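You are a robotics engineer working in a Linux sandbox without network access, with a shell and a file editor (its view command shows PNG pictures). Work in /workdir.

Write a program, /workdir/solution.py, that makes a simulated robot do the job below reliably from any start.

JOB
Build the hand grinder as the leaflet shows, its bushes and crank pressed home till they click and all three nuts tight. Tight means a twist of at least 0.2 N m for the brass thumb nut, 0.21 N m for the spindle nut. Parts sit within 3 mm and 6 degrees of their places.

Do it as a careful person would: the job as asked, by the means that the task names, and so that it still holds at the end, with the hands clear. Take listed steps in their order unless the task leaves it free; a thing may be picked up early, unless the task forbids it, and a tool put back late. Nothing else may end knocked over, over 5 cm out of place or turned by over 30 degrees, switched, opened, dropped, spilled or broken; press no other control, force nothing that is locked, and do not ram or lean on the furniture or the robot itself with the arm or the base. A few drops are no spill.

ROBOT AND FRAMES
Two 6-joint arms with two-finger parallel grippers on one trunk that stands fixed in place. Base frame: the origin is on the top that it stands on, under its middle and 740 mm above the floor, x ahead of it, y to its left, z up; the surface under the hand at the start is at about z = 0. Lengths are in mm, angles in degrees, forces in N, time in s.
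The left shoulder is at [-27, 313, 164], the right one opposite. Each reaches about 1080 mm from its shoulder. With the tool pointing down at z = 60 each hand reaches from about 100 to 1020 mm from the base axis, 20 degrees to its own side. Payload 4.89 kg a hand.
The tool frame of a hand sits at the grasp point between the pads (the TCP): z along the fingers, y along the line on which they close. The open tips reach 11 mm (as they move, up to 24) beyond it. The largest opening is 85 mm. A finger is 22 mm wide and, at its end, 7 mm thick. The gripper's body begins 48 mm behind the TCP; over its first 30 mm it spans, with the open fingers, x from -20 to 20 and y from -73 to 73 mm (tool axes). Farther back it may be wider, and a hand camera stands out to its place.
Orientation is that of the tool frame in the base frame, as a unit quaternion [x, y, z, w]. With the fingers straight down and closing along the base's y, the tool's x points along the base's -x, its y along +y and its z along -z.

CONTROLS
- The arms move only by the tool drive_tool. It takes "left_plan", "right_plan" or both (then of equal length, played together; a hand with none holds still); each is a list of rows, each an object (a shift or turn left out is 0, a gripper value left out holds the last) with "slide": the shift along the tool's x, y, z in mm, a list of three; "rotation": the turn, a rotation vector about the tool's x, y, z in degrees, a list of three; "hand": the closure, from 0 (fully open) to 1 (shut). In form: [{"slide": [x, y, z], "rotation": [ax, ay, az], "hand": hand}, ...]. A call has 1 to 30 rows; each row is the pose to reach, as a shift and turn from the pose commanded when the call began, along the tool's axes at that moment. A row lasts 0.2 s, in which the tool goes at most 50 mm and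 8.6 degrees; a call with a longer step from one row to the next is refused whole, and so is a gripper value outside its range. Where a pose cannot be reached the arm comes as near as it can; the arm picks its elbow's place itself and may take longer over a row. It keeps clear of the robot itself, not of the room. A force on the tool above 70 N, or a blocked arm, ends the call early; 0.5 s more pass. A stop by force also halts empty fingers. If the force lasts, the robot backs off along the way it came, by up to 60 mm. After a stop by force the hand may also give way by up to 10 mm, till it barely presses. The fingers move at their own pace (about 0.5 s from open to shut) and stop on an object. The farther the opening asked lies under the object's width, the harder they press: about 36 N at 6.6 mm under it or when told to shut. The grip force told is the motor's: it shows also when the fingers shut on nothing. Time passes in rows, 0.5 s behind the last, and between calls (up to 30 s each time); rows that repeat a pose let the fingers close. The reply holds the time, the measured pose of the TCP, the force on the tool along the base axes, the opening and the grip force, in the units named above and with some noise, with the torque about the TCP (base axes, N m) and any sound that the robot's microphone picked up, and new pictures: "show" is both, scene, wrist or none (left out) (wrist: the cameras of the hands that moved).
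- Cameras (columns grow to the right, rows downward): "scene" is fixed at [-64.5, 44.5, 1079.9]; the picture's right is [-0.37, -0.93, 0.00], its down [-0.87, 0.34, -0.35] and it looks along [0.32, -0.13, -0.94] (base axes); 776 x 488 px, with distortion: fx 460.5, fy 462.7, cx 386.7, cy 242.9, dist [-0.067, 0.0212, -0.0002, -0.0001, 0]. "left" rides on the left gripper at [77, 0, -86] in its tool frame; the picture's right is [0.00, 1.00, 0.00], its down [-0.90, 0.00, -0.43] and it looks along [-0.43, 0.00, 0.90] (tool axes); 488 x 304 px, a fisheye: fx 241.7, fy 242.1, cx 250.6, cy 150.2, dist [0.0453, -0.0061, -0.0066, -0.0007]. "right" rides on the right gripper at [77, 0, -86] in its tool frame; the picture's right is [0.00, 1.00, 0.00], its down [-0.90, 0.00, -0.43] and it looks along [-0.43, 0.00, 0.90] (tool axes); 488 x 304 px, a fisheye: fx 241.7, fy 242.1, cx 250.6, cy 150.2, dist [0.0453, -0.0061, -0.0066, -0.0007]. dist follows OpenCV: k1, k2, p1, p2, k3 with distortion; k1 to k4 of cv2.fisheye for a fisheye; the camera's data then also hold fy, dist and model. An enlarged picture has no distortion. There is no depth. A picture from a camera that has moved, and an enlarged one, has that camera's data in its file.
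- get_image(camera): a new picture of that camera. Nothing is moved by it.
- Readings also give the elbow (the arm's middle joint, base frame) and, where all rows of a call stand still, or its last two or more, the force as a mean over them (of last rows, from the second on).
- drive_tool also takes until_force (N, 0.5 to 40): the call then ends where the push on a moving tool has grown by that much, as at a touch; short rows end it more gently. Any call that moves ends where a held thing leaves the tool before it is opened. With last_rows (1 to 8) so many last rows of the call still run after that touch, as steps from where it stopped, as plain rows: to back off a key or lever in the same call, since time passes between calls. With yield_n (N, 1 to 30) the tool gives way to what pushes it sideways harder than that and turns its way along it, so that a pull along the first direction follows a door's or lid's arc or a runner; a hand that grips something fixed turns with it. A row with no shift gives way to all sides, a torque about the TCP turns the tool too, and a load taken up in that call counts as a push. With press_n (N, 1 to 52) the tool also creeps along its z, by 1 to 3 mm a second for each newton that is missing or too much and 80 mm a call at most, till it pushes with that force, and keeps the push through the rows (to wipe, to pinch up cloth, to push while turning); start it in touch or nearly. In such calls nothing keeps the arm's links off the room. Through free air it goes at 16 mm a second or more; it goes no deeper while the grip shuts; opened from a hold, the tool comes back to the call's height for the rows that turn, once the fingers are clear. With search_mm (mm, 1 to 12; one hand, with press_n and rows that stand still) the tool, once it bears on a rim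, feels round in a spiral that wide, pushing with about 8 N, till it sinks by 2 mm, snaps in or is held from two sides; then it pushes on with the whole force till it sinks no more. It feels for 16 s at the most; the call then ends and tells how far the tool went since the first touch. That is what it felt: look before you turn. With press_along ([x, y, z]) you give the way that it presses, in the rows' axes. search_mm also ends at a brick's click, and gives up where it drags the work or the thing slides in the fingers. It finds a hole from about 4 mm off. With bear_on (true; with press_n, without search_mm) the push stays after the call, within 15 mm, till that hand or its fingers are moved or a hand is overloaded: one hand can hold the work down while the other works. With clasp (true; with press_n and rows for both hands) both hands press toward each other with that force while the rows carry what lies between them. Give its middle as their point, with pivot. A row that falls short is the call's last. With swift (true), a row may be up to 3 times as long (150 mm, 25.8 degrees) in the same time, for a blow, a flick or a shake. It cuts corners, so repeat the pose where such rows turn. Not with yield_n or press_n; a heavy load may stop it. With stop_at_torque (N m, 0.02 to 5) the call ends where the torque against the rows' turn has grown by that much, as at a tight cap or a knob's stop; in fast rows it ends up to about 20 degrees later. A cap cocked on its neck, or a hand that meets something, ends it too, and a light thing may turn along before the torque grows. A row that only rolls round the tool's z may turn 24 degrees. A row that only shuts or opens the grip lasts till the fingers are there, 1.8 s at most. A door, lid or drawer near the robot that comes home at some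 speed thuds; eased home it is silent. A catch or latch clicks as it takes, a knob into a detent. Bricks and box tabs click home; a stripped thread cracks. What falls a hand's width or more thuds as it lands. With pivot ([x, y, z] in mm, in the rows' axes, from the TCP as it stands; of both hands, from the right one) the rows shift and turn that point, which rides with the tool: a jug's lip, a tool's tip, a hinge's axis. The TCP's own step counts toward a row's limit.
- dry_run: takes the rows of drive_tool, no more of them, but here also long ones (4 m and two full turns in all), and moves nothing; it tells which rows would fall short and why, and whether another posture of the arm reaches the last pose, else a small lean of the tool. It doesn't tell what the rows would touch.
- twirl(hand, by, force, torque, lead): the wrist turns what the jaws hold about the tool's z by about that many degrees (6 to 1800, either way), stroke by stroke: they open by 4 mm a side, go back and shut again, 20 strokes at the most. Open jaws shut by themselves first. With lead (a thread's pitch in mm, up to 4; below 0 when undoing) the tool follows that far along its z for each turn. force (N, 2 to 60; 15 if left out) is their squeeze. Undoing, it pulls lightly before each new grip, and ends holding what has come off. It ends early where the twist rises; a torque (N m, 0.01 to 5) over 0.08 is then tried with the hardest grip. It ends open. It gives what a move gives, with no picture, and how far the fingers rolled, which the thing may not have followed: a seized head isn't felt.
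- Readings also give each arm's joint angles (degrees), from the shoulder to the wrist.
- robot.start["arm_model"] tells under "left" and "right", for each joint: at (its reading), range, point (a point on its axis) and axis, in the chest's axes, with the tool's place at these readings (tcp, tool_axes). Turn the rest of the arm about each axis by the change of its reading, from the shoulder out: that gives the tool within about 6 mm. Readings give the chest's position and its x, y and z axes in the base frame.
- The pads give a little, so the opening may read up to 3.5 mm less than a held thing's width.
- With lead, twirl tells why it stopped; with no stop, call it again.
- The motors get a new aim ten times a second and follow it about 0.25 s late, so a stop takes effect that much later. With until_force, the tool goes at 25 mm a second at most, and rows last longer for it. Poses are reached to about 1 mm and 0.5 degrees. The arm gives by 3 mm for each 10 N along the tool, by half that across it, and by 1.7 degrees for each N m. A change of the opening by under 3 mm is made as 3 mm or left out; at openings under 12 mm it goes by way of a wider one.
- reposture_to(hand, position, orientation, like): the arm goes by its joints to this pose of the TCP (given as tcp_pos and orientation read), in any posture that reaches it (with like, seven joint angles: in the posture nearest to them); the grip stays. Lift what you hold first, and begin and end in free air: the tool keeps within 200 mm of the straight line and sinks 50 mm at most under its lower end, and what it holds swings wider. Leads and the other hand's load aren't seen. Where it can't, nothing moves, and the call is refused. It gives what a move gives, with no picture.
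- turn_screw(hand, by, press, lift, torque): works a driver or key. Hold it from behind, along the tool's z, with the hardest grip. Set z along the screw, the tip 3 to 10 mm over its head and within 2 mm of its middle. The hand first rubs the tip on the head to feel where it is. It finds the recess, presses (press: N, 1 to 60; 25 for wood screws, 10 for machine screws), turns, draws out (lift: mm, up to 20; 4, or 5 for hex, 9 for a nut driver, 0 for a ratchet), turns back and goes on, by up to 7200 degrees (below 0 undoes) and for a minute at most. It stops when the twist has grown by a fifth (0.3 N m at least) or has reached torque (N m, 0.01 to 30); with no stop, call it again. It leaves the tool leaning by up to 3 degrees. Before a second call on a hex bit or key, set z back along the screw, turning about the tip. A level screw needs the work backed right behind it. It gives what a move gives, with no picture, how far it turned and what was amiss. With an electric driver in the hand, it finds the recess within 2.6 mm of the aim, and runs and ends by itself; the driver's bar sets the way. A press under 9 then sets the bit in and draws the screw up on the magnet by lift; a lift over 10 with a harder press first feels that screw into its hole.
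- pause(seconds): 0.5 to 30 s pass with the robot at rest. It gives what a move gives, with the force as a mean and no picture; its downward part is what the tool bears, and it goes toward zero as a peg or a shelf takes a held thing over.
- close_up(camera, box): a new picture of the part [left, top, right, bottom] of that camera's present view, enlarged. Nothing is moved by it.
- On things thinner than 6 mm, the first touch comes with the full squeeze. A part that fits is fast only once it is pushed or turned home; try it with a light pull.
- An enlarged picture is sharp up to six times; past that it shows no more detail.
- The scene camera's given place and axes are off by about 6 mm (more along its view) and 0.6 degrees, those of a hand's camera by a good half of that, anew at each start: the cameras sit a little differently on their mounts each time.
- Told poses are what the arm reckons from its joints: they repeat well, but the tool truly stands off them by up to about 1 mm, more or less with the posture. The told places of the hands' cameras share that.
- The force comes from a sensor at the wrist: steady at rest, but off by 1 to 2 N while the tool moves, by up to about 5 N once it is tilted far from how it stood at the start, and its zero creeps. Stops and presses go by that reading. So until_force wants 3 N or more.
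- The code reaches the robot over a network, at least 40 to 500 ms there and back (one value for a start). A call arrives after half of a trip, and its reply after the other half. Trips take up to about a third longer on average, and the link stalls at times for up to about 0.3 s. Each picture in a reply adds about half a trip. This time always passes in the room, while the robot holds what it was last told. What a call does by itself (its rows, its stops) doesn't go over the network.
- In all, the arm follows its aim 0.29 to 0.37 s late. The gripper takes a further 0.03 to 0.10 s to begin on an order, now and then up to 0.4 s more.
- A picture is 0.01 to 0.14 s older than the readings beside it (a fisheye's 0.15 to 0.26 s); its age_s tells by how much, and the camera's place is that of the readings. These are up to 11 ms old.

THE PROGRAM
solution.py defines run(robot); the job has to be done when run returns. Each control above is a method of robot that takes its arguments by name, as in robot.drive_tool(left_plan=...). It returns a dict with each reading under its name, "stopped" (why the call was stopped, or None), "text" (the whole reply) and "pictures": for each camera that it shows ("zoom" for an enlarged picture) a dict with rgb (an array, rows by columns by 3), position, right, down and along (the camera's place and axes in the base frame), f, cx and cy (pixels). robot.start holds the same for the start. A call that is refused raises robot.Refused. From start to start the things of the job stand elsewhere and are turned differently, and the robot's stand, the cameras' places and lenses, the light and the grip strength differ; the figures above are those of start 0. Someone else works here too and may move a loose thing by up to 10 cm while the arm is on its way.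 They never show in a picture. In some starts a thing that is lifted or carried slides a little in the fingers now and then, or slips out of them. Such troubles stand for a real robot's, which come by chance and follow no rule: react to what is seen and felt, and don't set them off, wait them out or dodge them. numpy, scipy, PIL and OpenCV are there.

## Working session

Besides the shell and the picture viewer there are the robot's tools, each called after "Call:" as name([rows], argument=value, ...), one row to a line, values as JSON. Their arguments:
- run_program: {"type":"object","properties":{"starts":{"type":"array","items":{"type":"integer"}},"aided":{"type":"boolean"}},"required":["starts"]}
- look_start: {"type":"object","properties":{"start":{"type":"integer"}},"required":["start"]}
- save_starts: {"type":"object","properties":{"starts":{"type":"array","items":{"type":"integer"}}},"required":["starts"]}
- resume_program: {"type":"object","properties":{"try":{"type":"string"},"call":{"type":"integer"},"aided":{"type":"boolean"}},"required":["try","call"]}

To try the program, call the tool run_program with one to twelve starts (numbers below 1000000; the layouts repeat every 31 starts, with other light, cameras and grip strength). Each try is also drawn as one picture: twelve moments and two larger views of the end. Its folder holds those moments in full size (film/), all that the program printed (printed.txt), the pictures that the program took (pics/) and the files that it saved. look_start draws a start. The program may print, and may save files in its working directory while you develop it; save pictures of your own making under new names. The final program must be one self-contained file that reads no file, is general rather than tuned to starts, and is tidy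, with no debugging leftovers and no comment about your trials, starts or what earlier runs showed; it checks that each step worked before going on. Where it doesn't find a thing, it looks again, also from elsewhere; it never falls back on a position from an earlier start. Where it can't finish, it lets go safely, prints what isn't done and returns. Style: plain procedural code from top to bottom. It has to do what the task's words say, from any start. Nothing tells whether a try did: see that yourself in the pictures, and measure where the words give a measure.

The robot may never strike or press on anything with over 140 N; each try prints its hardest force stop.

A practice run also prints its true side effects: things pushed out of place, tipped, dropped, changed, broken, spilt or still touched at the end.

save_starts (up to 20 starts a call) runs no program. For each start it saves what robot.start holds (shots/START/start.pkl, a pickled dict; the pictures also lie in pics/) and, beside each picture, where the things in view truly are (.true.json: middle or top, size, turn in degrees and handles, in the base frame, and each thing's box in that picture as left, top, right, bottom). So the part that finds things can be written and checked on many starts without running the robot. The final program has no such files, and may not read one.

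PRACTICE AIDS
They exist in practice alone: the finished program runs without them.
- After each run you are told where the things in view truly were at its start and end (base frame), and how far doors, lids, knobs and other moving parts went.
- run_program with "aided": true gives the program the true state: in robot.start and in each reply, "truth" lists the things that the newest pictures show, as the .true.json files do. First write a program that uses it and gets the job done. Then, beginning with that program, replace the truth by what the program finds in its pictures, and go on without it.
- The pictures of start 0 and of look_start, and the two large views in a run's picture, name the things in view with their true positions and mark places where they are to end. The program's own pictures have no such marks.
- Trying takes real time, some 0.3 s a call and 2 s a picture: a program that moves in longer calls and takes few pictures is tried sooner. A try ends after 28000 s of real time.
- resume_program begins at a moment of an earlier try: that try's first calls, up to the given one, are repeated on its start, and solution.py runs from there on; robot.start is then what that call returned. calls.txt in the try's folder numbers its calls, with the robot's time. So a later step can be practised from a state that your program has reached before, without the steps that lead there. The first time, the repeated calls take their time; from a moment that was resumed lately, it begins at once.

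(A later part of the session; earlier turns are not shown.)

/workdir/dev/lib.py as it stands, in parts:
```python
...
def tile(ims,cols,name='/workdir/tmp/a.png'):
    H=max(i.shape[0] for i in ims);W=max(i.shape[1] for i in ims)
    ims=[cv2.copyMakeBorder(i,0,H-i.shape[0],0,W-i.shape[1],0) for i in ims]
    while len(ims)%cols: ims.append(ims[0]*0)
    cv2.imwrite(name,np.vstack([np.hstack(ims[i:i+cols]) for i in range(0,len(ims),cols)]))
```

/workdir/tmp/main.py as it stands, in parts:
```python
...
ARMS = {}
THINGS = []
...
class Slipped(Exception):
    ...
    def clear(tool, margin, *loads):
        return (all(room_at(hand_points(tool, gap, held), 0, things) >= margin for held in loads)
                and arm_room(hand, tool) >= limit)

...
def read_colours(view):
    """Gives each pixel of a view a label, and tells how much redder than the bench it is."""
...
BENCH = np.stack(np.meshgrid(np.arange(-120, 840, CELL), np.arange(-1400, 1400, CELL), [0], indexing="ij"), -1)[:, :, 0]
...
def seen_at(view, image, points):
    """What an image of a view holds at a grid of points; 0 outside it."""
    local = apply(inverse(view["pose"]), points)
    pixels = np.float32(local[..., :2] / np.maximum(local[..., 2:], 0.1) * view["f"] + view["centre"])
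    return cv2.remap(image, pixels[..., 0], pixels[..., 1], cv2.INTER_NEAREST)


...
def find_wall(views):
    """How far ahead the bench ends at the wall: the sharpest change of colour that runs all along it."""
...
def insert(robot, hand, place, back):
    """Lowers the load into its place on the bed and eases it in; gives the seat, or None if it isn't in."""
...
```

```bash
cd /workdir; cat dev/lib.py dev/sand.py; grep -n "def read_colours" -A32 src/52_find.py; grep -n "def unexplained" -B1 -A12 src/52_find.py
```

```text
import glob,sys,pickle,time,os
_src=''.join(open(f).read() for f in sorted(glob.glob('/workdir/src/*.py')))
open('/workdir/tmp/main.py','w').write(_src)
exec(compile(_src,'/workdir/tmp/main.py','exec'))
np.set_printoptions(suppress=True,linewidth=200,precision=3)
def mkview(p,pose,tool=None,gap=85):
    rgb=p['rgb']
    log=cv2.GaussianBlur(rgb.astype(np.float32),(0,0),0.8)
    return {'rgb':rgb,'smooth':log,'pose':pose,'f':p['f'],'centre':np.array([p['cx'],p['cy']]),'faint':0.035,'blockers':[(hand_shape(gap),tool)] if tool is not None else [],'tool':tool}
def T_of(t,R):
    T=np.eye(4);T[:3,:3]=R;T[:3,3]=t;return T
def draw(view,items,scale=2,crop=None,gamma=0.7):
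    im=cv2.resize((255*(view['rgb'][:,:,::-1]/255.)**gamma).astype(np.uint8),None,fx=scale,fy=scale,interpolation=cv2.INTER_CUBIC)
    allp=[]
    for shape,pose,others in items:
        pts,tan=edges(view,shape,pose,others)
        if not len(pts): continue
        px,n=pixels_and_normals(view,apply(pose,pts),tan@pose[:3,:3].T)
        off,tr=nearest_edges(view,px,n,1.2); allp.append(px)
        for q,t in zip(px,tr):
            c=((q+.5)*scale-.5)
            cv2.circle(im,(int(c[0]*16),int(c[1]*16)),12,(0,255,255) if t>.4 else (255,0,255),-1,cv2.LINE_AA,4)
    if crop and allp:
        a=np.vstack(allp); c=((a.min(0)+a.max(0))/2*scale).astype(int); w=int((a.max(0)-a.min(0)).max()*scale/2)+20
        im=cv2.copyMakeBorder(im,w,w,w,w,0)[c[1]:c[1]+2*w,c[0]:c[0]+2*w]; im=cv2.resize(im,(crop,crop),interpolation=cv2.INTER_AREA)
    return im
def tile(ims,cols,name='/workdir/tmp/a.png'):
    H=max(i.shape[0] for i in ims);W=max(i.shape[1] for i in ims)
    ims=[cv2.copyMakeBorder(i,0,H-i.shape[0],0,W-i.shape[1],0) for i in ims]
    while len(ims)%cols: ims.append(ims[0]*0)
    cv2.imwrite(name,np.vstack([np.hstack(ims[i:i+cols]) for i in range(0,len(ims),cols)]))
import sys; sys.path.insert(0,'/workdir/dev')
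import drv, lib, pickle
from lib import *
from drv import log, P
def setup(robot,path):
    d=pickle.load(open(path,'rb')); ARMS.clear(); ARMS.update(d['arms']); THINGS[:]=d['things']; TO_DO[:]=d['todo']
    st=pickle.load(open('/workdir/shots/12/start.pkl','rb'))
    for h in SIDE: ARMS[h].update(lens=st['pictures'][h],load=None)
    if robot:
        take_readings(robot.pause(seconds=0.5))
        for a in ARMS.values(): a['aim']=a['tool']
def tell(robot,*names):
    robot.truth={}
    for c in('scene','left','right'): robot.get_image(camera=c)
    print([(t['name'],t['centre'],t['yaw'],t['tilt']) for t in robot.truth.values() if any(w in t['name'] for w in names)])
def state(h):
    a=ARMS[h]; return f"{h} {P(a['tool'])} gap {a['gap']} F{a['force']} T{a['torque']}"
SWEEP=[rod(33,6,46,'grey'),rod(60,46,60,'grey'),rod(78,60,145,'grey'),rod(104,112,170,'grey'),rod(45,170,285,'grey')]
def plan(cands,nut_tools,things):
    out=[]
    for h in SIDE:
        o=OTHER[h]
        ns=sorted(nut_tools,key=lambda t:abs(posture(o,t)[5]))[0]
        far=tool_of(o,np.array([SIDE[o]*80,420,610,0,0,0]))
        for tag,tool,gap in cands:
            room=min(room_at(hand_points(backed(tool,b),gap),0,things) for b in(0,15,30,60))
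            if room<0.5: continue
            own=arm_room(h,tool,far)
            if own<0: continue
            a,b=links(h,posture(h,tool)),links(o,posture(o,ns))
            ll=(cdist(a[:,:3],b[:,:3])-a[:,3:]-b[:,3]).min()
            out.append((round(min(room,6)*3+min(own,30)+min(ll,60),1),h,tag,round(room,1),round(own),round(ll),tool,ns,gap))
    return sorted(out,key=lambda x:-x[0])
def options(mode):
    bed=named('bed')[0]; nut=bed['pose']@frame((46,0,122.5))
    nut_tools=[nut@frame(turn=(0,0,y))@grip_pose(8,30.6,0) for y in ANY]
    things=standing(*named('spindle nut'))+[new_thing('sweep',raised(nut,-7),SWEEP)]
    if mode=='stone': c=[((y,p,f),bed['pose']@frame((46,0,91),(0,0,y))@grip_pose(f,56,p,7.5),62) for y in ANY for p in(62,76,90,-62,-76,-90) for f in(2,6)]
    if mode=='trap': c=[((y,p,f),bed['pose']@frame((-92,0,81),(0,0,y))@grip_pose(f,26.6,p),34) for y in(0,180) for p in(0,6,-6) for f in(5,7)]
    if mode=='handle': c=[((y,p,f),bed['pose']@frame((-86,0,98),(0,0,y))@grip_pose(f,18,p),28) for y in ANY for p in(0,25,-25,50,-50) for f in(34,)]
    return plan(c,nut_tools,things)
def experiment(robot,mode):
    setup(robot,'/workdir/runs/034_start12/c629.pkl')
    tell(robot,'bed','crank','spindle','stone','gear','rest')
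    for t in named('spindle nut'): forget(t)
    _,h,tag,room,own,ll,tool,ns,gap=options(mode)[0]; o=OTHER[h]; print(h,tag,room,own,ll)
    spot=[ns[:3,3]]
    THINGS.append(new_thing('spindle nut',named('bed')[0]['pose']@frame((46,0,122.5))))
    make_way(robot,h,spot); make_way(robot,o,spot)
    set_gap(robot,o,39); print(travel(robot,o,backed(ns,24)), go_straight(robot,o,ns,5,until_force=8))
    set_gap(robot,h,gap)
    ar=lib.arm_room; far=tool_of(o,np.array([SIDE[o]*80,420,610,0,0,0]))
    if not travel(robot,h,backed(tool,90)):
        lib.arm_room=lambda hand,t,other=None: ar(hand,t,far)
        print('coarse check skipped',travel(robot,h,backed(tool,90)))
    print(robot.dry_run(**{h+'_plan':rows_to(h,line(ARMS[h]['aim'],tool,10))})['text'][:200])
    print(go_straight(robot,h,tool,5,until_force=8),state(h),apart(ARMS[h]['tool'],tool))
    set_gap(robot,h,0,4); print(state(h))
    for k in range(4):
        r=take_readings(robot.twirl(hand=o,by=1800,force=15,torque=0.3,lead=1.25))
        print([l for l in r['text'].split('\n') if l.startswith(('stop','fingers','heard'))],state(o),state(h))
        tell(robot,'bed','crank','spindle','stone')
        if 'stopped' in r['text']: break
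    for c in('scene',h,o): robot.get_image(camera=c)
def probe(robot,o,sign,steps):
    set_gap(robot,o,0,4); out=[]
    for k in range(steps):
        take_readings(robot.drive_tool(**{o+'_plan':[{'rotation':[0,0,sign*1.0]}]*4})); a=ARMS[o]
        out.append((round(heading(a['tool'][:2,0]),1),float(a['torque'][2])))
        if sign>0 and abs(a['torque'][2])>0.34: break
    print(out); a['aim']=a['tool']; set_gap(robot,o,45,4)
def verify(robot):
    experiment(robot,'stone'); o='left'; ARMS[o]['aim']=ARMS[o]['tool']
    probe(robot,o,1,10); tell(robot,'spindle','stone')
    probe(robot,o,-1,25); tell(robot,'spindle','stone')
def harder(robot):
    import io,contextlib
    with contextlib.redirect_stdout(io.StringIO()): experiment(robot,'stone')
    o='left'; tell(robot,'spindle','stone')
    for tq in (0.3,0.4,0.5,0.65,0.8):
        r=take_readings(robot.twirl(hand=o,by=1800,force=15,torque=tq,lead=1.25))
        print(tq,[l for l in r['text'].split('\n') if l.startswith(('stop','fingers','heard','strokes'))],state('right'))
        tell(robot,'spindle','stone','bed')
        if 'rose' not in r['text']: break
def feel(robot):
    setup(robot,'/workdir/runs/034_start12/'+FIRST)
    part=inspect(robot,named('bridge')[0]); h='left'
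    best=None
    for flip in (0,180):
        pose=part['pose']@frame(turn=(0,0,flip)); grip=frame((-69,0,0))@grip_pose(1.2,32,0)
        c=stance_cost(h,pose@grip,44,standing(part),parking('right',[pose[:3,3]])[0])
        if best is None or c<best[0]: best=(c,pose,grip)
    print(take(robot,part,{'hand':h,'pose':best[1],'grip':best[2],'width':32,'back':32,'seats':[best[1]]}))
    go_straight(robot,h,raised(ARMS[h]['aim'],60),8)
    def probe(tip,yaw,tag):
        pose=frame((*tip[:2],0),(0,0,yaw))@frame((-107,0,0))
        pts=apply(pose,[(x,y,9.8) for x in np.arange(-20,107.1,3) for y in(-16,-8,0,8,16)])
        B=links('right',posture('right',ARMS['right']['tool']))[4:]
        d=cdist(pts[:,:2],B[:,:2]); zs=np.where(d<B[:,3],B[:,2]-np.sqrt(np.maximum(B[:,3]**2-d**2,0)),999); pred=min(zs.min(),tip[2]+40)
        z=tip[2]; tool=raised(pose,z-9.8)@inverse(ARMS[h]['load'][1])
        far=frame(turn=(0,0,yaw))[:3,0]*-40
        ar=lib.arm_room; lib.arm_room=lambda hand,t,other=None: ar(hand,t,tool_of('right',np.array([-115,420,610,0,0,0])))
        ok=tag!=(205,0) or travel(robot,h,frame(far)@tool); lib.arm_room=ar
        if not ok: print(tag,'no way'); return
        go_straight(robot,h,frame(far)@tool,15,until_force=8)
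        if go_straight(robot,h,tool,8,until_force=4): print(tag,'touch on the way in',ARMS[h]['load'][0]['pose'][:3,3]-pose[:3,3])
        else:
            take_readings(robot.pause(seconds=0.5)); t0=ARMS[h]['torque']; f0=ARMS[h]['force']
            for k in range(40):
                r=drive(robot,h,rows_to(h,[raised(tool,1.5*k)]*2))
                if size(ARMS[h]['torque']-t0)>0.12 or r['stopped'] or z+1.5*k>pred+6: break
            print(tag,'top at',round(apply(ARMS[h]['load'][0]['pose'],(107,0,9.8))[2],1),'model',round(zs.min(),1),np.round(ARMS[h]['torque']-t0,2),r['stopped'],flush=True)
            go_straight(robot,h,tool,8)
        go_straight(robot,h,frame(far)@tool,15)
    print(travel(robot,'right',tool_of('right',np.array([-45,400,610,0,0,0]))),joints(posture('right',ARMS['right']['aim'])))
    ahead,aside=arm_axes('right',-45); yaw=heading(-aside)
    for a,b in ((205,0),(195,0),(185,0),(175,0),(160,0),(140,0),(110,0),(130,45),(130,-45),(130,65),(130,-65)):
        probe(foot('right')+a*aside+b*ahead+(0,0,68),yaw,(a,b))
FIRST=sorted((f.split('/')[-1] for f in glob.glob('/workdir/runs/034_start12/c*.pkl')),key=lambda f:int(f[1:-4]))[0]
79:def read_colours(view):
80-    """Gives each pixel of a view a label, and tells how much redder than the bench it is."""
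81-    light = np.log(view["smooth"] + 6)
82-    tone = np.dstack([-np.diff(light, axis=2), light.mean(2)])
83-    robot, small = own_body(view), tone[2::4, 2::4]
84-    rows, columns = np.mgrid[2:tone.shape[0]:4, 2:tone.shape[1]:4]
85-    ahead = on_level(view, np.c_[columns.ravel(), rows.ravel()], 0)[:, 0].reshape(rows.shape)
86-    bench = (ahead > -60) & (ahead < 680) & (small[..., 2] > 3.8) & ~robot[2::4, 2::4]
87-    woods = ARMS[view["hand"]]["woods"]
88-    woods += [np.median(small[bench], axis=0)] if bench.sum() > 500 else []
89-    wood = usual = np.float32(np.median(woods or [(0.16, 0.25, 4.9)], axis=0))
90-    for blur in (0, 0, 0, 18, 14):
91-        like = bench[..., None] * np.exp(-((small - wood)[..., :2] ** 2).sum(2, keepdims=True) / 0.07 ** 2)
92-        wood = whole = ((small * like).sum((0, 1)) + 20 * usual) / (like.sum() + 20)
93-        if blur:
94-            wood = ((cv2.GaussianBlur(small * like, (0, 0), blur) + 0.02 * whole)
95-                    / (cv2.GaussianBlur(like, (0, 0), blur)[..., None] + 0.02))
96-    view["redness"] = (tone - whole) @ np.float32([1, 0.4, 0])
97-    tone -= cv2.resize(wood, tone.shape[1::-1])
98-    hues = np.float32(list(HUES.values()))
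99-    label = (2 + (tone[..., :2] @ hues.T - (hues ** 2).sum(1) / 2).argmax(2)).astype(np.uint8)
100-    grey, plain, light = label == LABELS.index("grey"), label <= LABELS.index("brown"), tone[..., 2]
101-    label[plain & (light < -0.7)] = LABELS.index("shade")
102-    label[grey & (light < -0.45) | plain & (light < -1.1)] = LABELS.index("dark")
103-    label[grey & (light > 0.15) | plain & (light > 0.45)] = LABELS.index("pale")
104-    label[(tone[..., 0] < -0.11) & (tone[..., 1] > 0) & (light > 0.08) & plain] = LABELS.index("yellow")
105-    view["label"] = label * ~robot
106-    return view
107-
108-
109-def explain(views, things, least=0.0):
110-    """Strikes from the views' labels what these things account for with at least this worth."""
111-    for view in views:
121-
122:def unexplained(views, things, least=0.0):
123-    """Starts each view's labels afresh, without those of these things."""
124-    for view in views:
125-        view["left"] = view["label"].copy()
126-    explain(views, things, least)
127-
128-
129-def likeness(view, shape, pose, shifts, cell):
130-    """For each shift of a shape, the area that the view bears out less what it denies; and the shape's area there."""
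131-    middle = apply(pose, [*shape[0]["at"], shape[0]["high"]])
132-    depth = apply(inverse(view["pose"]), middle)[2]
133-    pixels = project(view, middle + np.vstack([np.zeros(3), np.eye(3)]))
134-    if depth < 40 or np.abs(pixels[0] - np.array(view["left"].shape[::-1]) / 2).max() > 0.6 * max(view["left"].shape):
```

```bash
cd /workdir; mkdir -p tmp; cat > tmp/wall1.py <<'E'
import sys; sys.path.insert(0,'/workdir/dev')
from lib import *
import lib
def load(path):
    d=pickle.load(open(path,'rb')); ARMS.clear(); ARMS.update(d['arms']); THINGS[:]=d['things']
    views=d['views']
    for v in views:
        v['smooth']=cv2.GaussianBlur(v['rgb'].astype(np.float32),(0,0),0.8); read_colours(v)
    return d,views
def first(r):
    fs=sorted(glob.glob(f'{r}/s[0-9]*.pkl'),key=lambda f:int(f.split('/s')[-1][:-4])); return fs[0]
def profile(views):
    strip = BENCH[BENCH[:, 0, 0] > 640]
    change, count = 0, 50
    for view in views:
        light = np.log(seen_at(view, view["smooth"], strip) + 20)
        seen = seen_at(view, view["label"], strip) > 0
        seen = seen[2:] & seen[:-2]
        change += (np.minimum(np.linalg.norm(light[2:] - light[:-2], axis=2), 0.4) * seen).sum(1)
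        count += seen.sum(1)
    return strip[1:-1,0,0],change/count,count
if __name__=='__main__':
    ims=[]
    for r in ('052_start24','052_start26','052_start56','052_start22'):
        d,views=load(first('/workdir/runs/'+r)); x,c,n=profile(views)
        print(r,find_wall(views)); print(' '.join(f'{int(a)}:{b*100:.0f}' for a,b in zip(x,c))); print(n[::5])
        G=BENCH[BENCH[:,0,0]>400]
        acc=0;cnt=0
        for v in views:
            s=seen_at(v,v['label'],G)>0; acc=acc+seen_at(v,v['smooth'],G)*s[...,None]; cnt=cnt+s
        im=(acc/np.maximum(cnt,1)[...,None]).astype(np.uint8)[::-1,::-1,::-1]
        ims.append(cv2.resize(im,None,fx=2,fy=2))
    tile(ims,1)
E
OMP_NUM_THREADS=1 python tmp/wall1.py
```

```text
052_start24 748.0
648:15 652:13 656:12 660:11 664:12 668:13 672:14 676:12 680:13 684:12 688:12 692:13 696:13 700:14 704:15 708:15 712:14 716:14 720:14 724:14 728:13 732:14 736:17 740:18 744:24 748:26 752:22 756:20 760:16 764:15 768:14 772:13 776:11 780:13 784:13 788:10 792:10 796:10 800:12 804:15 808:16 812:15 816:11 820:13 824:14 828:13 832:10
[1825 1792 1731 1664 1577 1466 1275 1162 1081 1027]
052_start26 696.0
648:13 652:14 656:14 660:14 664:16 668:15 672:15 676:13 680:12 684:13 688:15 692:19 696:22 700:20 704:17 708:15 712:12 716:11 720:13 724:12 728:10 732:11 736:12 740:13 744:13 748:12 752:10 756:11 760:12 764:14 768:14 772:11 776:10 780:10 784:10 788:10 792:10 796:11 800:10 804:10 808:14 812:18 816:19 820:17 824:15 828:12 832:11
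[2033 2018 2005 2002 1972 1953 1897 1858 1818 1792]
052_start56 748.0
648:27 652:24 656:18 660:13 664:11 668:10 672:9 676:9 680:10 684:12 688:13 692:10 696:12 700:11 704:11 708:11 712:11 716:10 720:10 724:12 728:11 732:11 736:10 740:12 744:13 748:14 752:13 756:10 760:8 764:7 768:7 772:8 776:9 780:11 784:11 788:11 792:8 796:7 800:7 804:6 808:6 812:6 816:6 820:6 824:6 828:7 832:7
[1719 1679 1618 1572 1519 1443 1372 1301 1240 1200]
052_start22 748.0
648:15 652:14 656:14 660:13 664:13 668:13 672:13 676:12 680:11 684:12 688:12 692:13 696:12 700:12 704:14 708:14 712:15 716:14 720:14 724:14 728:13 732:15 736:17 740:15 744:20 748:23 752:21 756:19 760:15 764:13 768:12 772:12 776:12 780:11 784:13 788:15 792:15 796:15 800:10 804:10 808:10 812:9 816:9 820:10 824:10 828:14 832:14
[1942 1888 1813 1747 1626 1556 1491 1451 1413 1376]
```

View /workdir/tmp/a.png

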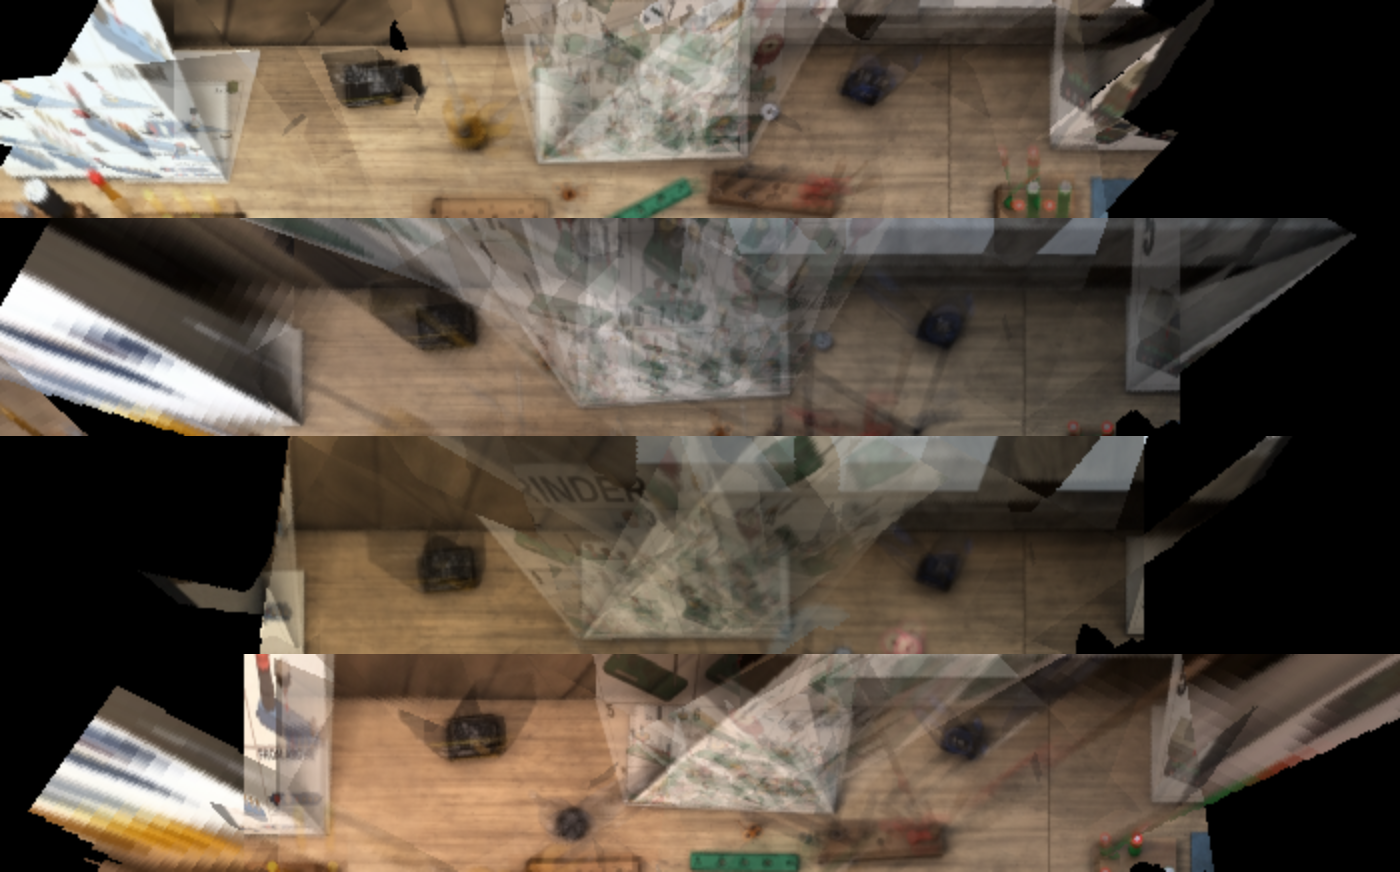

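```bash
cd /workdir; awk -F'[][ ]' '$2<225' runs/052_start55/log.txt | grep -v "measure(" | cut -c1-520
```

```text
[0 0s] look_at_feet() 
[5 4s]  watch(76pts 460 2views 3) -> 3views   
[8 8s]  watch(76pts 460 3views 3) -> 4views   
[8 8s]  watch(37pts 460 4views 3) -> 4views   
[11 14s]  watch(37pts 460 4views 3) -> 5views   
[11 14s] look_at_feet -> 5views bed(293.6,295.9,0.0 t0.0 y-88)s0.89 thumb nut(267.7,-165.9,0.0 t0.0 y0)s0.98 bush(163.5,176.2,0.0 t0.0 y-2)s0.80 bush(260.6,-652.4,7.1 t76.0 y70)s0.61 double gear(300.8,572.4,-0.0 t0.0 y-17)s0.85 pinion(192.7,498.1,0.0 t0.0 y10)s0.89 flange(338.5,-225.6,0.0 t0.0 y0)s0.71 flange(216.3,-674.1,16.7 t90.0 y178)s0.55 spindle nut(104.4,-98.0,0.0 t0.0 y-10)s0.78 cpu4 
[11 14s] survey(5views) 
[35 64s]  watch(290pts 460 5views 8) -> 11views  cpu4  !1 travels failed, first l(-245.3,70.2,151.5 t110.5 y30)
[35 64s]  find_bed(11views) -> bed(292.4,293.5,0.0 t0.0 y-88)s0.89  cpu3 
[49 89s]  watch(366pts 460 11views 4) -> 15views   
[67 110s]  calibrate(left bed(292.4,293.5,0.0 t0.0 y-88)s0.89) -> True [-3.7 -2.  -4. ] [ 0.16 -0.03 -0.46] (291.1,293.5,0.0 t0.0 y-89)  
[81 135s]   DRY  row 1, 2, 3, 4, 5, 6, 7, 8, 9, 10, 11, 12, 13 (row 1: the arm would meet the other arm; short by 7.0 mm and 6.0 degrees;  
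[82 135s]   DRY  row 2, 4, 5, 6, 7, 8, 9, 10, 11, 12, 13 (row 2: the arm would meet the other arm; short by 6.0 mm and 4.0 degrees; anothe  !1 travels failed, first r(290.4,273.0,184.4 t180.0 y-68)
[83 135s]   DRY  row 1, 2, 3, 4, 5, 6, 7, 8, 9 (row 1: the arm would meet the other arm; short by 14.0 mm and 7.0 degrees; another posture  !1 travels failed, first r(301.6,245.9,258.8 t180.0 y-68)
[93 147s]  calibrate(right bed(291.1,293.5,0.0 t0.0 y-89)s0.89) -> True [-1.4 -2.  -3.8] [ 0.05 -0.12  0.25] (290.9,293.7,0.0 t0.0 y-89)   !1 travels failed, first r(284.7,229.4,173.1 t165.0 y-88)
[93 147s]  take_stock(15views [292, 293, 0] 1300) -> [bridge(413.1,119.3,0.0 t0.0 y-62)s0.84 stone(250.4,-74.8,0.0 t0.0 y10)s0.81 crank(248.3,885.9,0.0 t0.0 y60)s0.55 crank(439.0,-213.8,24.0 t0.0 y-95)s0.73 drive gear(555.5,455.5,-0.0 t0.0 y-15)s0.79 thumb nut(369.8,-160.5,0.0 t0.0 y-10)s0.98 thumb nut(269.4,-167.8,0.0 t0.0 y10)s0.96 bush(445.8,264.5,-0.0 t0.0 y-3)s0.94 bush(159.7,175.9,0.0 t0.0 y-2)s0.97 bush(98.3,136.1,0.0 t0.0 y-2)s0.94 double gear(298.4,570.0,-0.0 t0.0 y-7)s0.96 double gear(667.7,-315.8,2.5 t32
[93 147s] survey -> None bed(290.9,293.7,0.0 t0.0 y-89)s0.89 unknown(0.0,0.0,0.0 t0.0 y0) wall(748.0,0.0,0.0 t0.0 y0) leaflet(564.0,114.7,132.0 t70.0 y2) leaflet(660.0,117.3,132.0 t70.0 y2) rack(400.0,420.0,0.0 t0.0 y93) rack(440.0,-164.0,0.0 t0.0 y84) clutter(44.0,-544.0,0.0 t0.0 y90) clutter(256.0,1172.0,0.0 t0.0 y90) clutter(284.0,-668.0,0.0 t0.0 y90) clutter(376.0,-676.0,0.0 t0.0 y90) clutter(388.0,1296.0,0.0 t0.0 y90) clutter(386.1,1156.5,0.0 t0.0 y76) clutter(392.0,1204.0,0.0 t0.0 y90) clutter(448.0,-804.0,0.
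[103 187s] shift_bed() -> True bed(277.7,268.9,0.0 t0.0 y-108)s0.89  
[103 187s]  inspect(pinion(188.2,494.4,0.0 t0.0 y10)s0.90) 
[115 202s]   watch(17pts 218.93) -> 3views   
[115 202s]   confirm(3views pinion(188.2,494.4,0.0 t0.0 y10)s0.90) -> True pinion(188.5,495.2,0.1 t0.0 y-0)s0.59 true[189.0, 495.0, 56.0] tilt0 yaw-38.0 z[0.0, 111.0]  
[115 202s]  inspect -> pinion(188.5,495.2,0.1 t0.0 y-0)s0.59   
[115 202s]   plan_move(pinion(188.5,495.2,0.1 t0.0 y-0)s0.59 [48] 30 [] 0) -> plan[left c49 w8 b64 pitch12 tool(195.2,500.2,89.3 t168.0 y37)]   
[115 202s]  plan_relay(pinion(188.5,495.2,0.1 t0.0 y-0)s0.59 []) -> plan[left c49 w8 b64 pitch12 tool(195.2,500.2,89.3 t168.0 y37)]  cpu3 
[120 217s]    DRY row 1, 2 (row 1: the arm would meet the robot's body; short by 19.0 mm and 0.0 degrees; no clear posture reaches the last  
[120 217s]   can_carry(pinion(188.5,495.2,0.1 t0.0 y-0)s0.59 plan[left c49 w8 b64 pitch12 tool(195.2,500.2,89.3 t168.0 y37)]) -> False   
[120 217s]  take(pinion(188.5,495.2,0.1 t0.0 y-0)s0.59 plan[left c49 w8 b64 pitch12 tool(195.2,500.2,89.3 t168.0 y37)]) -> False gap 19.6  
[120 217s]  inspect(pinion(188.5,495.2,0.1 t0.0 y-0)s0.59) 
[130 231s]   watch(17pts 218.93) -> 3views   
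[130 231s]   confirm(3views pinion(188.5,495.2,0.1 t0.0 y-0)s0.59) -> True pinion(188.8,495.2,0.1 t0.0 y-0)s0.60 true[189.0, 495.0, 56.0] tilt0 yaw-38.0 z[0.0, 111.0]  
[130 231s]  inspect -> pinion(188.8,495.2,0.1 t0.0 y-0)s0.60   
[130 231s]   plan_move(pinion(188.8,495.2,0.1 t0.0 y-0)s0.60 [48] 30 [[left (195.2,500.2,89.3 t168.0 y37)]] 0) -> plan[left c71 w8 b64 pitch12 tool(199.2,498.3,89.3 t168.0 y17)]  cpu5 
[130 231s]  plan_relay(pinion(188.8,495.2,0.1 t0.0 y-0)s0.60 [[left (195.2,500.2,89.3 t168.0 y37)]]) -> plan[left c71 w8 b64 pitch12 tool(199.2,498.3,89.3 t168.0 y17)]  cpu5 
[135 246s]    DRY row 1, 2 (row 1: the arm would meet the robot's body; short by 25.0 mm and 0.0 degrees; no clear posture reaches the last  
[135 246s]   can_carry(pinion(188.8,495.2,0.1 t0.0 y-0)s0.60 plan[left c71 w8 b64 pitch12 tool(199.2,498.3,89.3 t168.0 y17)]) -> False   
[135 246s]  take(pinion(188.8,495.2,0.1 t0.0 y-0)s0.60 plan[left c71 w8 b64 pitch12 tool(199.2,498.3,89.3 t168.0 y17)]) -> False gap 19.6  
[135 246s]  inspect(pinion(188.8,495.2,0.1 t0.0 y-0)s0.60) 
[144 258s]   watch(17pts 218.93) -> 3views   
[144 258s]   confirm(3views pinion(188.8,495.2,0.1 t0.0 y-0)s0.60) -> True pinion(188.9,495.2,0.2 t0.0 y0)s0.60 true[189.0, 495.0, 56.0] tilt0 yaw-38.0 z[0.0, 111.0]  
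[144 258s]  inspect -> pinion(188.9,495.2,0.2 t0.0 y0)s0.60   
[144 258s]   plan_move(pinion(188.9,495.2,0.2 t0.0 y0)s0.60 [48] 30 [[left (195.2,500.2,89.3 t168.0 y37)] [left (199.2,498.3,89.3 t168.0 y17)]] 0) -> plan[right c84 w8 b64 pitch25 tool(191.8,493.5,90.0 t155.0 y-31)]  cpu7 
[144 258s]  plan_relay(pinion(188.9,495.2,0.2 t0.0 y0)s0.60 [[left (195.2,500.2,89.3 t168.0 y37)] [left (199.2,498.3,89.3 t168.0 y17)]]) -> plan[right c84 w8 b64 pitch25 tool(191.8,493.5,90.0 t155.0 y-31)]  cpu7 
[156 289s]  take(pinion(188.9,495.2,0.2 t0.0 y0)s0.60 plan[right c84 w8 b64 pitch25 tool(191.8,493.5,90.0 t155.0 y-31)]) -> True gap 8.0 cpu3 
[157 290s]  set_down(right 64 [48]) 
[162 300s]   refit_load(right) -> True moved [-0.5  0.6  0.4] turned [-0.1 -0.4 -0.4] gap 8.0 (247.4,90.2,29.2 t0.6 y-89) true[248.0, 89.0, 85.0] tilt0 yaw-127.0 z[29.0, 140.0]  
[165 305s]    drive_tool right {'until_force': 4} p=[246.8, 86.8, 89.9] F=[0.4, -0.5, -1.2] T=[0.21, 0.05, 0.02] gap=8.0 ["stopped in row 6 (right hand): the force on the tool changed by as much as was asked; the commanded pose now lies on the row's line, as far along as the tool got"] 
[165 305s]   sink(right (247.0,86.2,89.6 t155.4 y-121) 4) -> 0.30   
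[167 308s]  set_down -> True  cpu3 
[167 308s] clear_shoulders() -> True  cpu29 
[167 308s] survey() 
[194 347s]  watch(268pts 460 [] 8) -> 8views   
[194 347s]  find_bed(8views) -> bed(273.9,276.9,0.0 t0.0 y-100)s0.91   
[222 405s]  watch(382pts 460 8views 4) -> 15views  cpu5  !1 travels failed, first l(474.2,-17.3,233.8 t125.5 y30)
[222 405s]  take_stock(15views [274, 277, 0] 1300) -> [bridge(413.4,116.0,0.0 t0.0 y-62)s0.80 stone(249.4,-78.6,0.0 t0.0 y-10)s0.85 crank(258.4,901.5,0.0 t0.0 y-122)s0.53 crank(438.2,-215.3,22.0 t0.0 y-97)s0.75 drive gear(555.7,454.3,-0.0 t0.0 y-7)s0.75 thumb nut(368.4,-160.3,0.0 t0.0 y8)s0.98 thumb nut(268.7,-168.9,0.0 t0.0 y-2)s0.98 thumb nut(644.7,610.0,12.9 t90.0 y180)s0.67 thumb nut(389.1,928.7,12.9 t90.0 y115)s0.54 bush(96.9,136.8,0.0 t0.0 y-10)s0.90 bush(446.7,262.5,-0.0 t0.0 y5)s0.93 bush(159.0,174.1,-0.0 t
[222 405s] survey -> None bed(273.9,276.9,0.0 t0.0 y-100)s0.91 unknown(0.0,0.0,0.0 t0.0 y0) wall(748.0,0.0,0.0 t0.0 y0) leaflet(564.0,110.7,132.0 t70.0 y2) leaflet(660.0,113.3,132.0 t70.0 y2) rack(404.0,420.0,0.0 t0.0 y89) rack(440.0,-176.0,0.0 t0.0 y84) clutter(173.7,-571.1,0.0 t0.0 y29) clutter(260.0,1144.0,0.0 t0.0 y90) clutter(300.0,-676.0,0.0 t0.0 y90) clutter(374.0,-774.0,0.0 t0.0 y45) clutter(624.0,1116.0,0.0 t0.0 y90) clutter(628.0,-712.0,0.0 t0.0 y90) clutter(680.0,660.0,0.0 t0.0 y90) cpu24 
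[222 405s] mount(bush [46 0 15]) 
[222 405s]  inspect(bush(159.0,174.1,-0.0 t0.0 y13)s0.91) 
```

View /workdir/runs/052_start55/film.png

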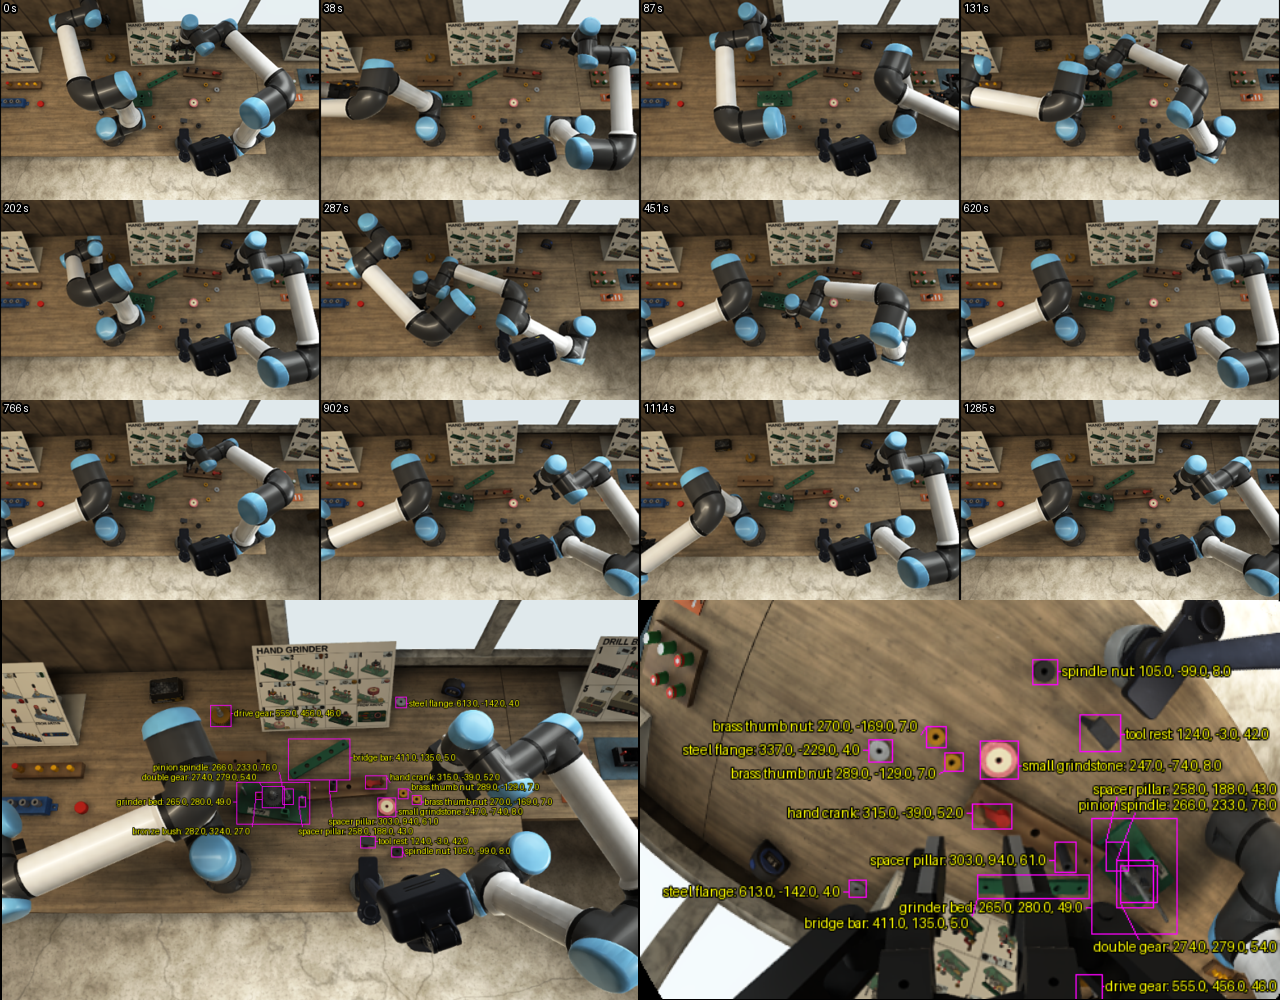

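```bash
cd /workdir; awk -F'[][ ]' '$2>=407 && $2<=500' runs/052_start55/log.txt | cut -c1-330 | head -70; grep -n "pillar" src/10_shapes.py src/5*.py; sed -n '/^def levels/,/^def /p;/^def floors/,/^def /p' src/*.py
```

```text
[407 722s]   height_over(left double gear(274.2,278.6,20.4 t0.2 y20)s0.95 (0.0,0.0,20.2 t0.0 y120)) -> 0.23 true[274.0, 279.0, 54.0] tilt0 yaw-154.0 z[20.0, 88.0]  
[407 722s] mount -> None  cpu10 
[407 722s] mount(pillar [92 0 14.40]) 
[407 722s]  inspect(pillar(456.5,-45.5,20.0 t0.0 y10)s0.73) 
[417 739s]    measure(2views pillar(458.3,-45.5,22.0 t0.0 y0)s0.73 2 [6]) -> 0.83 (457.6,-44.9,22.0 t0.0 y0)  
[417 739s]   confirm(2views pillar(456.5,-45.5,20.0 t0.0 y10)s0.73) -> True pillar(457.6,-44.9,22.0 t0.0 y0)s0.69 true[457.0, -45.0, 50.0] tilt0 yaw-96.0 z[22.0, 78.0]  
[417 739s]  inspect -> pillar(457.6,-44.9,22.0 t0.0 y0)s0.69   
[417 739s]  plan_move(pillar(457.6,-44.9,22.0 t0.0 y0)s0.69 [24] 95 []) -> plan[right c42 w18 b48 pitch0 tool(457.6,-44.9,76.4 t180.0 y-101)]  cpu9 
[427 764s]   measure(1views pillar(457.6,-44.9,22.0 t0.0 y0)s0.69 3 [6]) -> 0.89 (456.9,-45.2,22.0 t0.0 y0)  
[430 772s]  take(pillar(457.6,-44.9,22.0 t0.0 y0)s0.69 plan[right c42 w18 b48 pitch0 tool(457.6,-44.9,76.4 t180.0 y-101)]) -> True gap 18.1  
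[431 774s]  insert(right [92 0 14.40] 48) 
[434 780s]   measure(1views bed(274.1,278.4,0.0 t0.0 y-100)s0.91 0 [6]) -> 0.74 (273.7,278.9,0.0 t0.0 y-100)  
[436 780s]   refit_load(right) -> True moved [ 12.1  -0.  -16.4] turned [ 0.1  0.4 -0. ] gap 17.7 (250.6,177.8,126.4 t0.2 y-25) true[254.0, 183.0, 131.0] tilt2 yaw-109.0 z[102.0, 159.0]  
[440 790s]    measure(1views bed(273.7,278.9,0.0 t0.0 y-100)s0.91 0 [6]) -> 0.79 (273.5,278.5,0.0 t0.0 y-100)  
[443 800s]   look_from_side(right) -> 1views   
[445 800s]   refit_load(right 1views) -> True moved [12.2 -0.1 16.2] turned [ 0.   0.5 -0. ] gap 17.7 (250.6,177.8,93.5 t0.3 y-25) true[254.0, 183.0, 130.0] tilt2 yaw-109.0 z[102.0, 159.0]  
[447 804s]    drive_tool right {'until_force': 8} p=[263.3, 197.9, 158.7] F=[0.2, 0.3, -1.0] T=[-0.04, 0.01, -0.02] gap=17.7 ["stopped in row 6 (right hand): the force on the tool changed by as much as was asked; the commanded pose now lies on the row's line, as far along as the tool got"] 
[447 804s]   sink(right (264.0,198.1,85.2 t179.7 y-126) 8) -> 73.51   
[448 806s]   drive_tool right {'press_n': 4} p=[263.8, 197.9, 158.4] F=[-0.6, 0.5, 2.1] T=[-0.03, 0.01, -0.02] gap=17.7 [] 
[449 809s]   drive_tool right {'press_n': 6} p=[264.2, 198.0, 158.3] F=[-0.6, 0.7, 6.7] T=[-0.23, 0.05, -0.03] gap=17.7 [] 
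[450 812s]   drive_tool right {'press_n': 8} p=[264.2, 198.0, 158.4] F=[-0.8, 1.6, 7.0] T=[-0.19, -0.14, -0.02] gap=17.7 [] 
[451 815s]   drive_tool right {'press_n': 10} p=[264.1, 198.2, 158.3] F=[0.8, 0.0, 8.6] T=[-0.12, 0.05, -0.01] gap=17.7 [] 
[455 819s]   measure(1views bed(273.7,278.9,0.0 t0.0 y-100)s0.91 0 [6]) -> 0.75 (273.6,279.5,0.1 t0.0 y-100)  
[455 819s]   look_from_side(right) -> []   
[457 819s]   refit_load(right []) -> True moved [  3.5   0.4 -12.5] turned [ 0.5  9.7 -0.8] gap 17.7 (255.9,184.8,122.0 t9.6 y-10) true[259.0, 193.0, 146.0] tilt4 yaw-94.0 z[118.0, 175.0]  
[459 824s]    drive_tool right {'until_force': 8} p=[259.6, 193.2, 159.6] F=[-0.3, 0.8, 0.0] T=[0.0, -0.07, -0.05] gap=17.7 ["stopped in row 6 (right hand): the force on the tool changed by as much as was asked; the commanded pose now lies on the row's line, as far along as the tool got"] 
[459 824s]   sink(right (260.0,193.6,74.5 t170.0 y-112) 8) -> 85.06   
[460 837s]   drive_tool right {'press_n': 8, 'search_mm': 4} p=[258.6, 189.6, 80.0] F=[0.2, -0.2, -1.6] T=[0.07, 0.04, -0.02] gap=17.7 ['the right tool went since the first touch: [-1.1, -3.7, -79.8]'] 
[462 839s]    drive_tool right {'until_force': 4} p=[258.5, 189.6, 77.1] F=[-0.5, 0.2, 0.0] T=[0.05, -0.09, -0.03] gap=17.7 ["stopped in row 3 (right hand): the force on the tool changed by as much as was asked; the commanded pose now lies on the row's line, as far along as the tool got"] 
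[462 839s]   sink(right (258.6,189.6,74.5 t170.0 y-112) 4) -> 2.56   
[463 842s]   drive_tool right {'press_n': 4} p=[258.6, 189.4, 77.1] F=[-0.5, 1.1, 2.8] T=[-0.13, -0.04, -0.04] gap=17.7 [] 
[464 845s]   drive_tool right {'press_n': 6} p=[258.7, 189.3, 77.1] F=[-1.0, -0.8, 7.3] T=[-0.06, 0.0, -0.03] gap=17.7 [] 
[465 847s]   drive_tool right {'press_n': 8} p=[258.7, 189.3, 77.0] F=[-1.2, -0.1, 6.1] T=[-0.13, -0.05, -0.05] gap=17.3 [] 
[466 850s]   drive_tool right {'press_n': 10} p=[258.8, 189.5, 76.9] F=[-1.6, -1.9, 9.6] T=[-0.05, -0.17, -0.07] gap=17.3 [] 
[470 856s]   measure(1views bed(273.6,279.5,0.0 t0.0 y-100)s0.91 0 [6]) -> 0.79 (273.8,279.8,-0.1 t0.0 y-100)  
[470 856s]   look_from_side(right) -> []  cpu4  !4 travels failed, first l(300.6,263.7,348.7 t154.5 y60)
[472 856s]   refit_load(right []) -> True moved [-4.5  0.1  4.5] turned [-0.   0.7  0.1] gap 17.3 (259.3,194.1,106.0 t0.6 y-10) true[259.0, 192.0, 136.0] tilt1 yaw-96.0 z[108.0, 164.0]  
[475 869s]   sink(right (258.1,188.2,78.0 t169.3 y-111) 8) -> -0.78   
[475 869s]  insert -> (92.0,0.0,14.4 t0.0 y90)  cpu11 
[478 872s]    measure(1views bed(273.8,279.8,0.0 t0.0 y-100)s0.91 0 [6]) -> 0.68 (273.9,279.8,-0.4 t0.0 y-100)  
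[478 872s]    measure(1views pillar(257.6,189.3,14.4 t0.0 y-10)s0.69 0 [6]) -> 0.82 (257.7,189.1,14.1 t0.3 y-10)  
[478 872s]    measure(1views pillar(257.6,189.3,23.5 t0.0 y-10)s0.69 0 [6]) -> 0.61 (257.7,189.3,23.7 t0.0 y-10)  
[478 872s]    measure(1views pillar(257.6,189.3,28.5 t0.0 y-10)s0.69 0 [6]) -> 0.56 (257.6,189.2,28.6 t0.1 y-10)  
[479 872s]   height_over(right pillar(257.8,189.9,13.5 t0.3 y-10)s0.69 (92.0,0.0,14.4 t0.0 y90)) -> 0.05 true[258.0, 188.0, 43.0] tilt0 yaw-96.0 z[15.0, 71.0]  
[479 872s] mount -> None  cpu23 
[479 872s] mount(pillar [-92 0 14.40]) 
[479 872s]  inspect(pillar(450.8,-98.5,24.0 t0.0 y-17)s0.70) 
[485 880s]    measure(2views pillar(432.8,-94.9,0.0 t0.0 y0)s0.70 2 [6]) -> 0.14 (434.4,-94.6,0.0 t0.0 y-0)  
[485 880s]    measure(2views pillar(451.3,-92.1,8.4 t89.9 y94)s0.70 0 [6]) -> 0.14 (451.3,-92.2,7.9 t89.6 y98)  
[485 880s]    measure(2views pillar(438.7,-94.9,7.6 t80.2 y106)s0.70 0 [6]) -> 0.13 (438.8,-95.0,7.9 t81.1 y108)  
[485 880s]    measure(2views pillar(444.8,-98.5,22.0 t0.0 y-17)s0.70 2 [6]) -> 0.14 (446.4,-99.4,22.0 t0.0 y-17)  
[485 880s]    measure(2views pillar(424.4,-100.9,0.0 t0.0 y0)s0.70 2 [6]) -> 0.14 (425.8,-102.2,-0.0 t0.0 y0)  
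[485 880s]    measure(2views pillar(419.6,-98.5,22.0 t0.0 y0)s0.70 2 [6]) -> 0.16 (419.0,-99.5,22.0 t0.0 y-0)  
[485 880s]    measure(2views pillar(451.7,-92.0,6.3 t88.9 y98)s0.70 0 [6]) -> 0.15 (451.6,-92.0,6.1 t88.4 y98)  
[485 880s]    measure(2views pillar(442.9,-95.5,6.2 t86.8 y140)s0.70 0 [6]) -> 0.13 (442.9,-95.5,6.3 t86.9 y141)  
[485 880s]    measure(2views pillar(444.7,-93.5,4.6 t90.0 y-136)s0.70 0 [6]) -> 0.17 (444.6,-94.0,4.0 t89.9 y104)  
[485 880s]    measure(2views pillar(434.0,-94.2,8.4 t83.3 y106)s0.70 0 [6]) -> 0.16 (434.0,-94.2,8.5 t82.9 y105)  
[485 880s]   confirm(2views pillar(450.8,-98.5,24.0 t0.0 y-17)s0.70) -> False pillar(434.0,-94.2,8.5 t82.9 y105)s-1.33 true[303.0, 94.0, 61.0] tilt4 yaw-84.0 z[32.0, 89.0]  
[485 880s]   take_stock(2views [451, -98, 52] 45.73) -> []   
[485 880s]   restock([451, -98, 52] 130) 
[494 891s]    watch(60pts 285.00) -> 3views   
[494 891s]    take_stock(3views [451, -98, 52] 150 []) -> []   
[494 891s]   restock -> []   
[494 891s]  inspect -> None   
[494 891s]  restock([274, 280, 0] 900 [pillar]) 
src/10_shapes.py:94:    "pillar": [rod(8.95, 0, 56, "dark"), rod(4.4, 0, 55.2, "bore")],
src/52_find.py:28:    "pillar": [(0, 0), (90, 0)], "bridge": [(0, 0), (90, 90)], "flange": [(0, 0), (90, 0)],
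src/52_find.py:33:ROUND = ("bush", "pinion", "double gear", "drive gear", "pillar", "flange", "thumb nut", "stone", "spindle nut")
def floors(spot, *but):
    """The heights of the level faces that may bear a part at a spot."""
    return [0.0] + [thing["pose"][2, 3] + thing["shape"][0]["high"] for thing in standing(*but)
                    if thing["name"] in ("rack", "bed", "bridge", "stone", "flange") and thing["pose"][2, 2] > 0.99
                    and flat_distance(thing["shape"][0], apply(inverse(thing["pose"]), spot)[:2]) < 20]


def levels(spot, *but):
def levels(spot, *but):
    """The heights at which a part may rest or lean at a spot."""
    return tuple(range(0, int(min(1.5 * max(floors(spot, *but)), 30)) + 1, 2))


def underside(name, pose):
```

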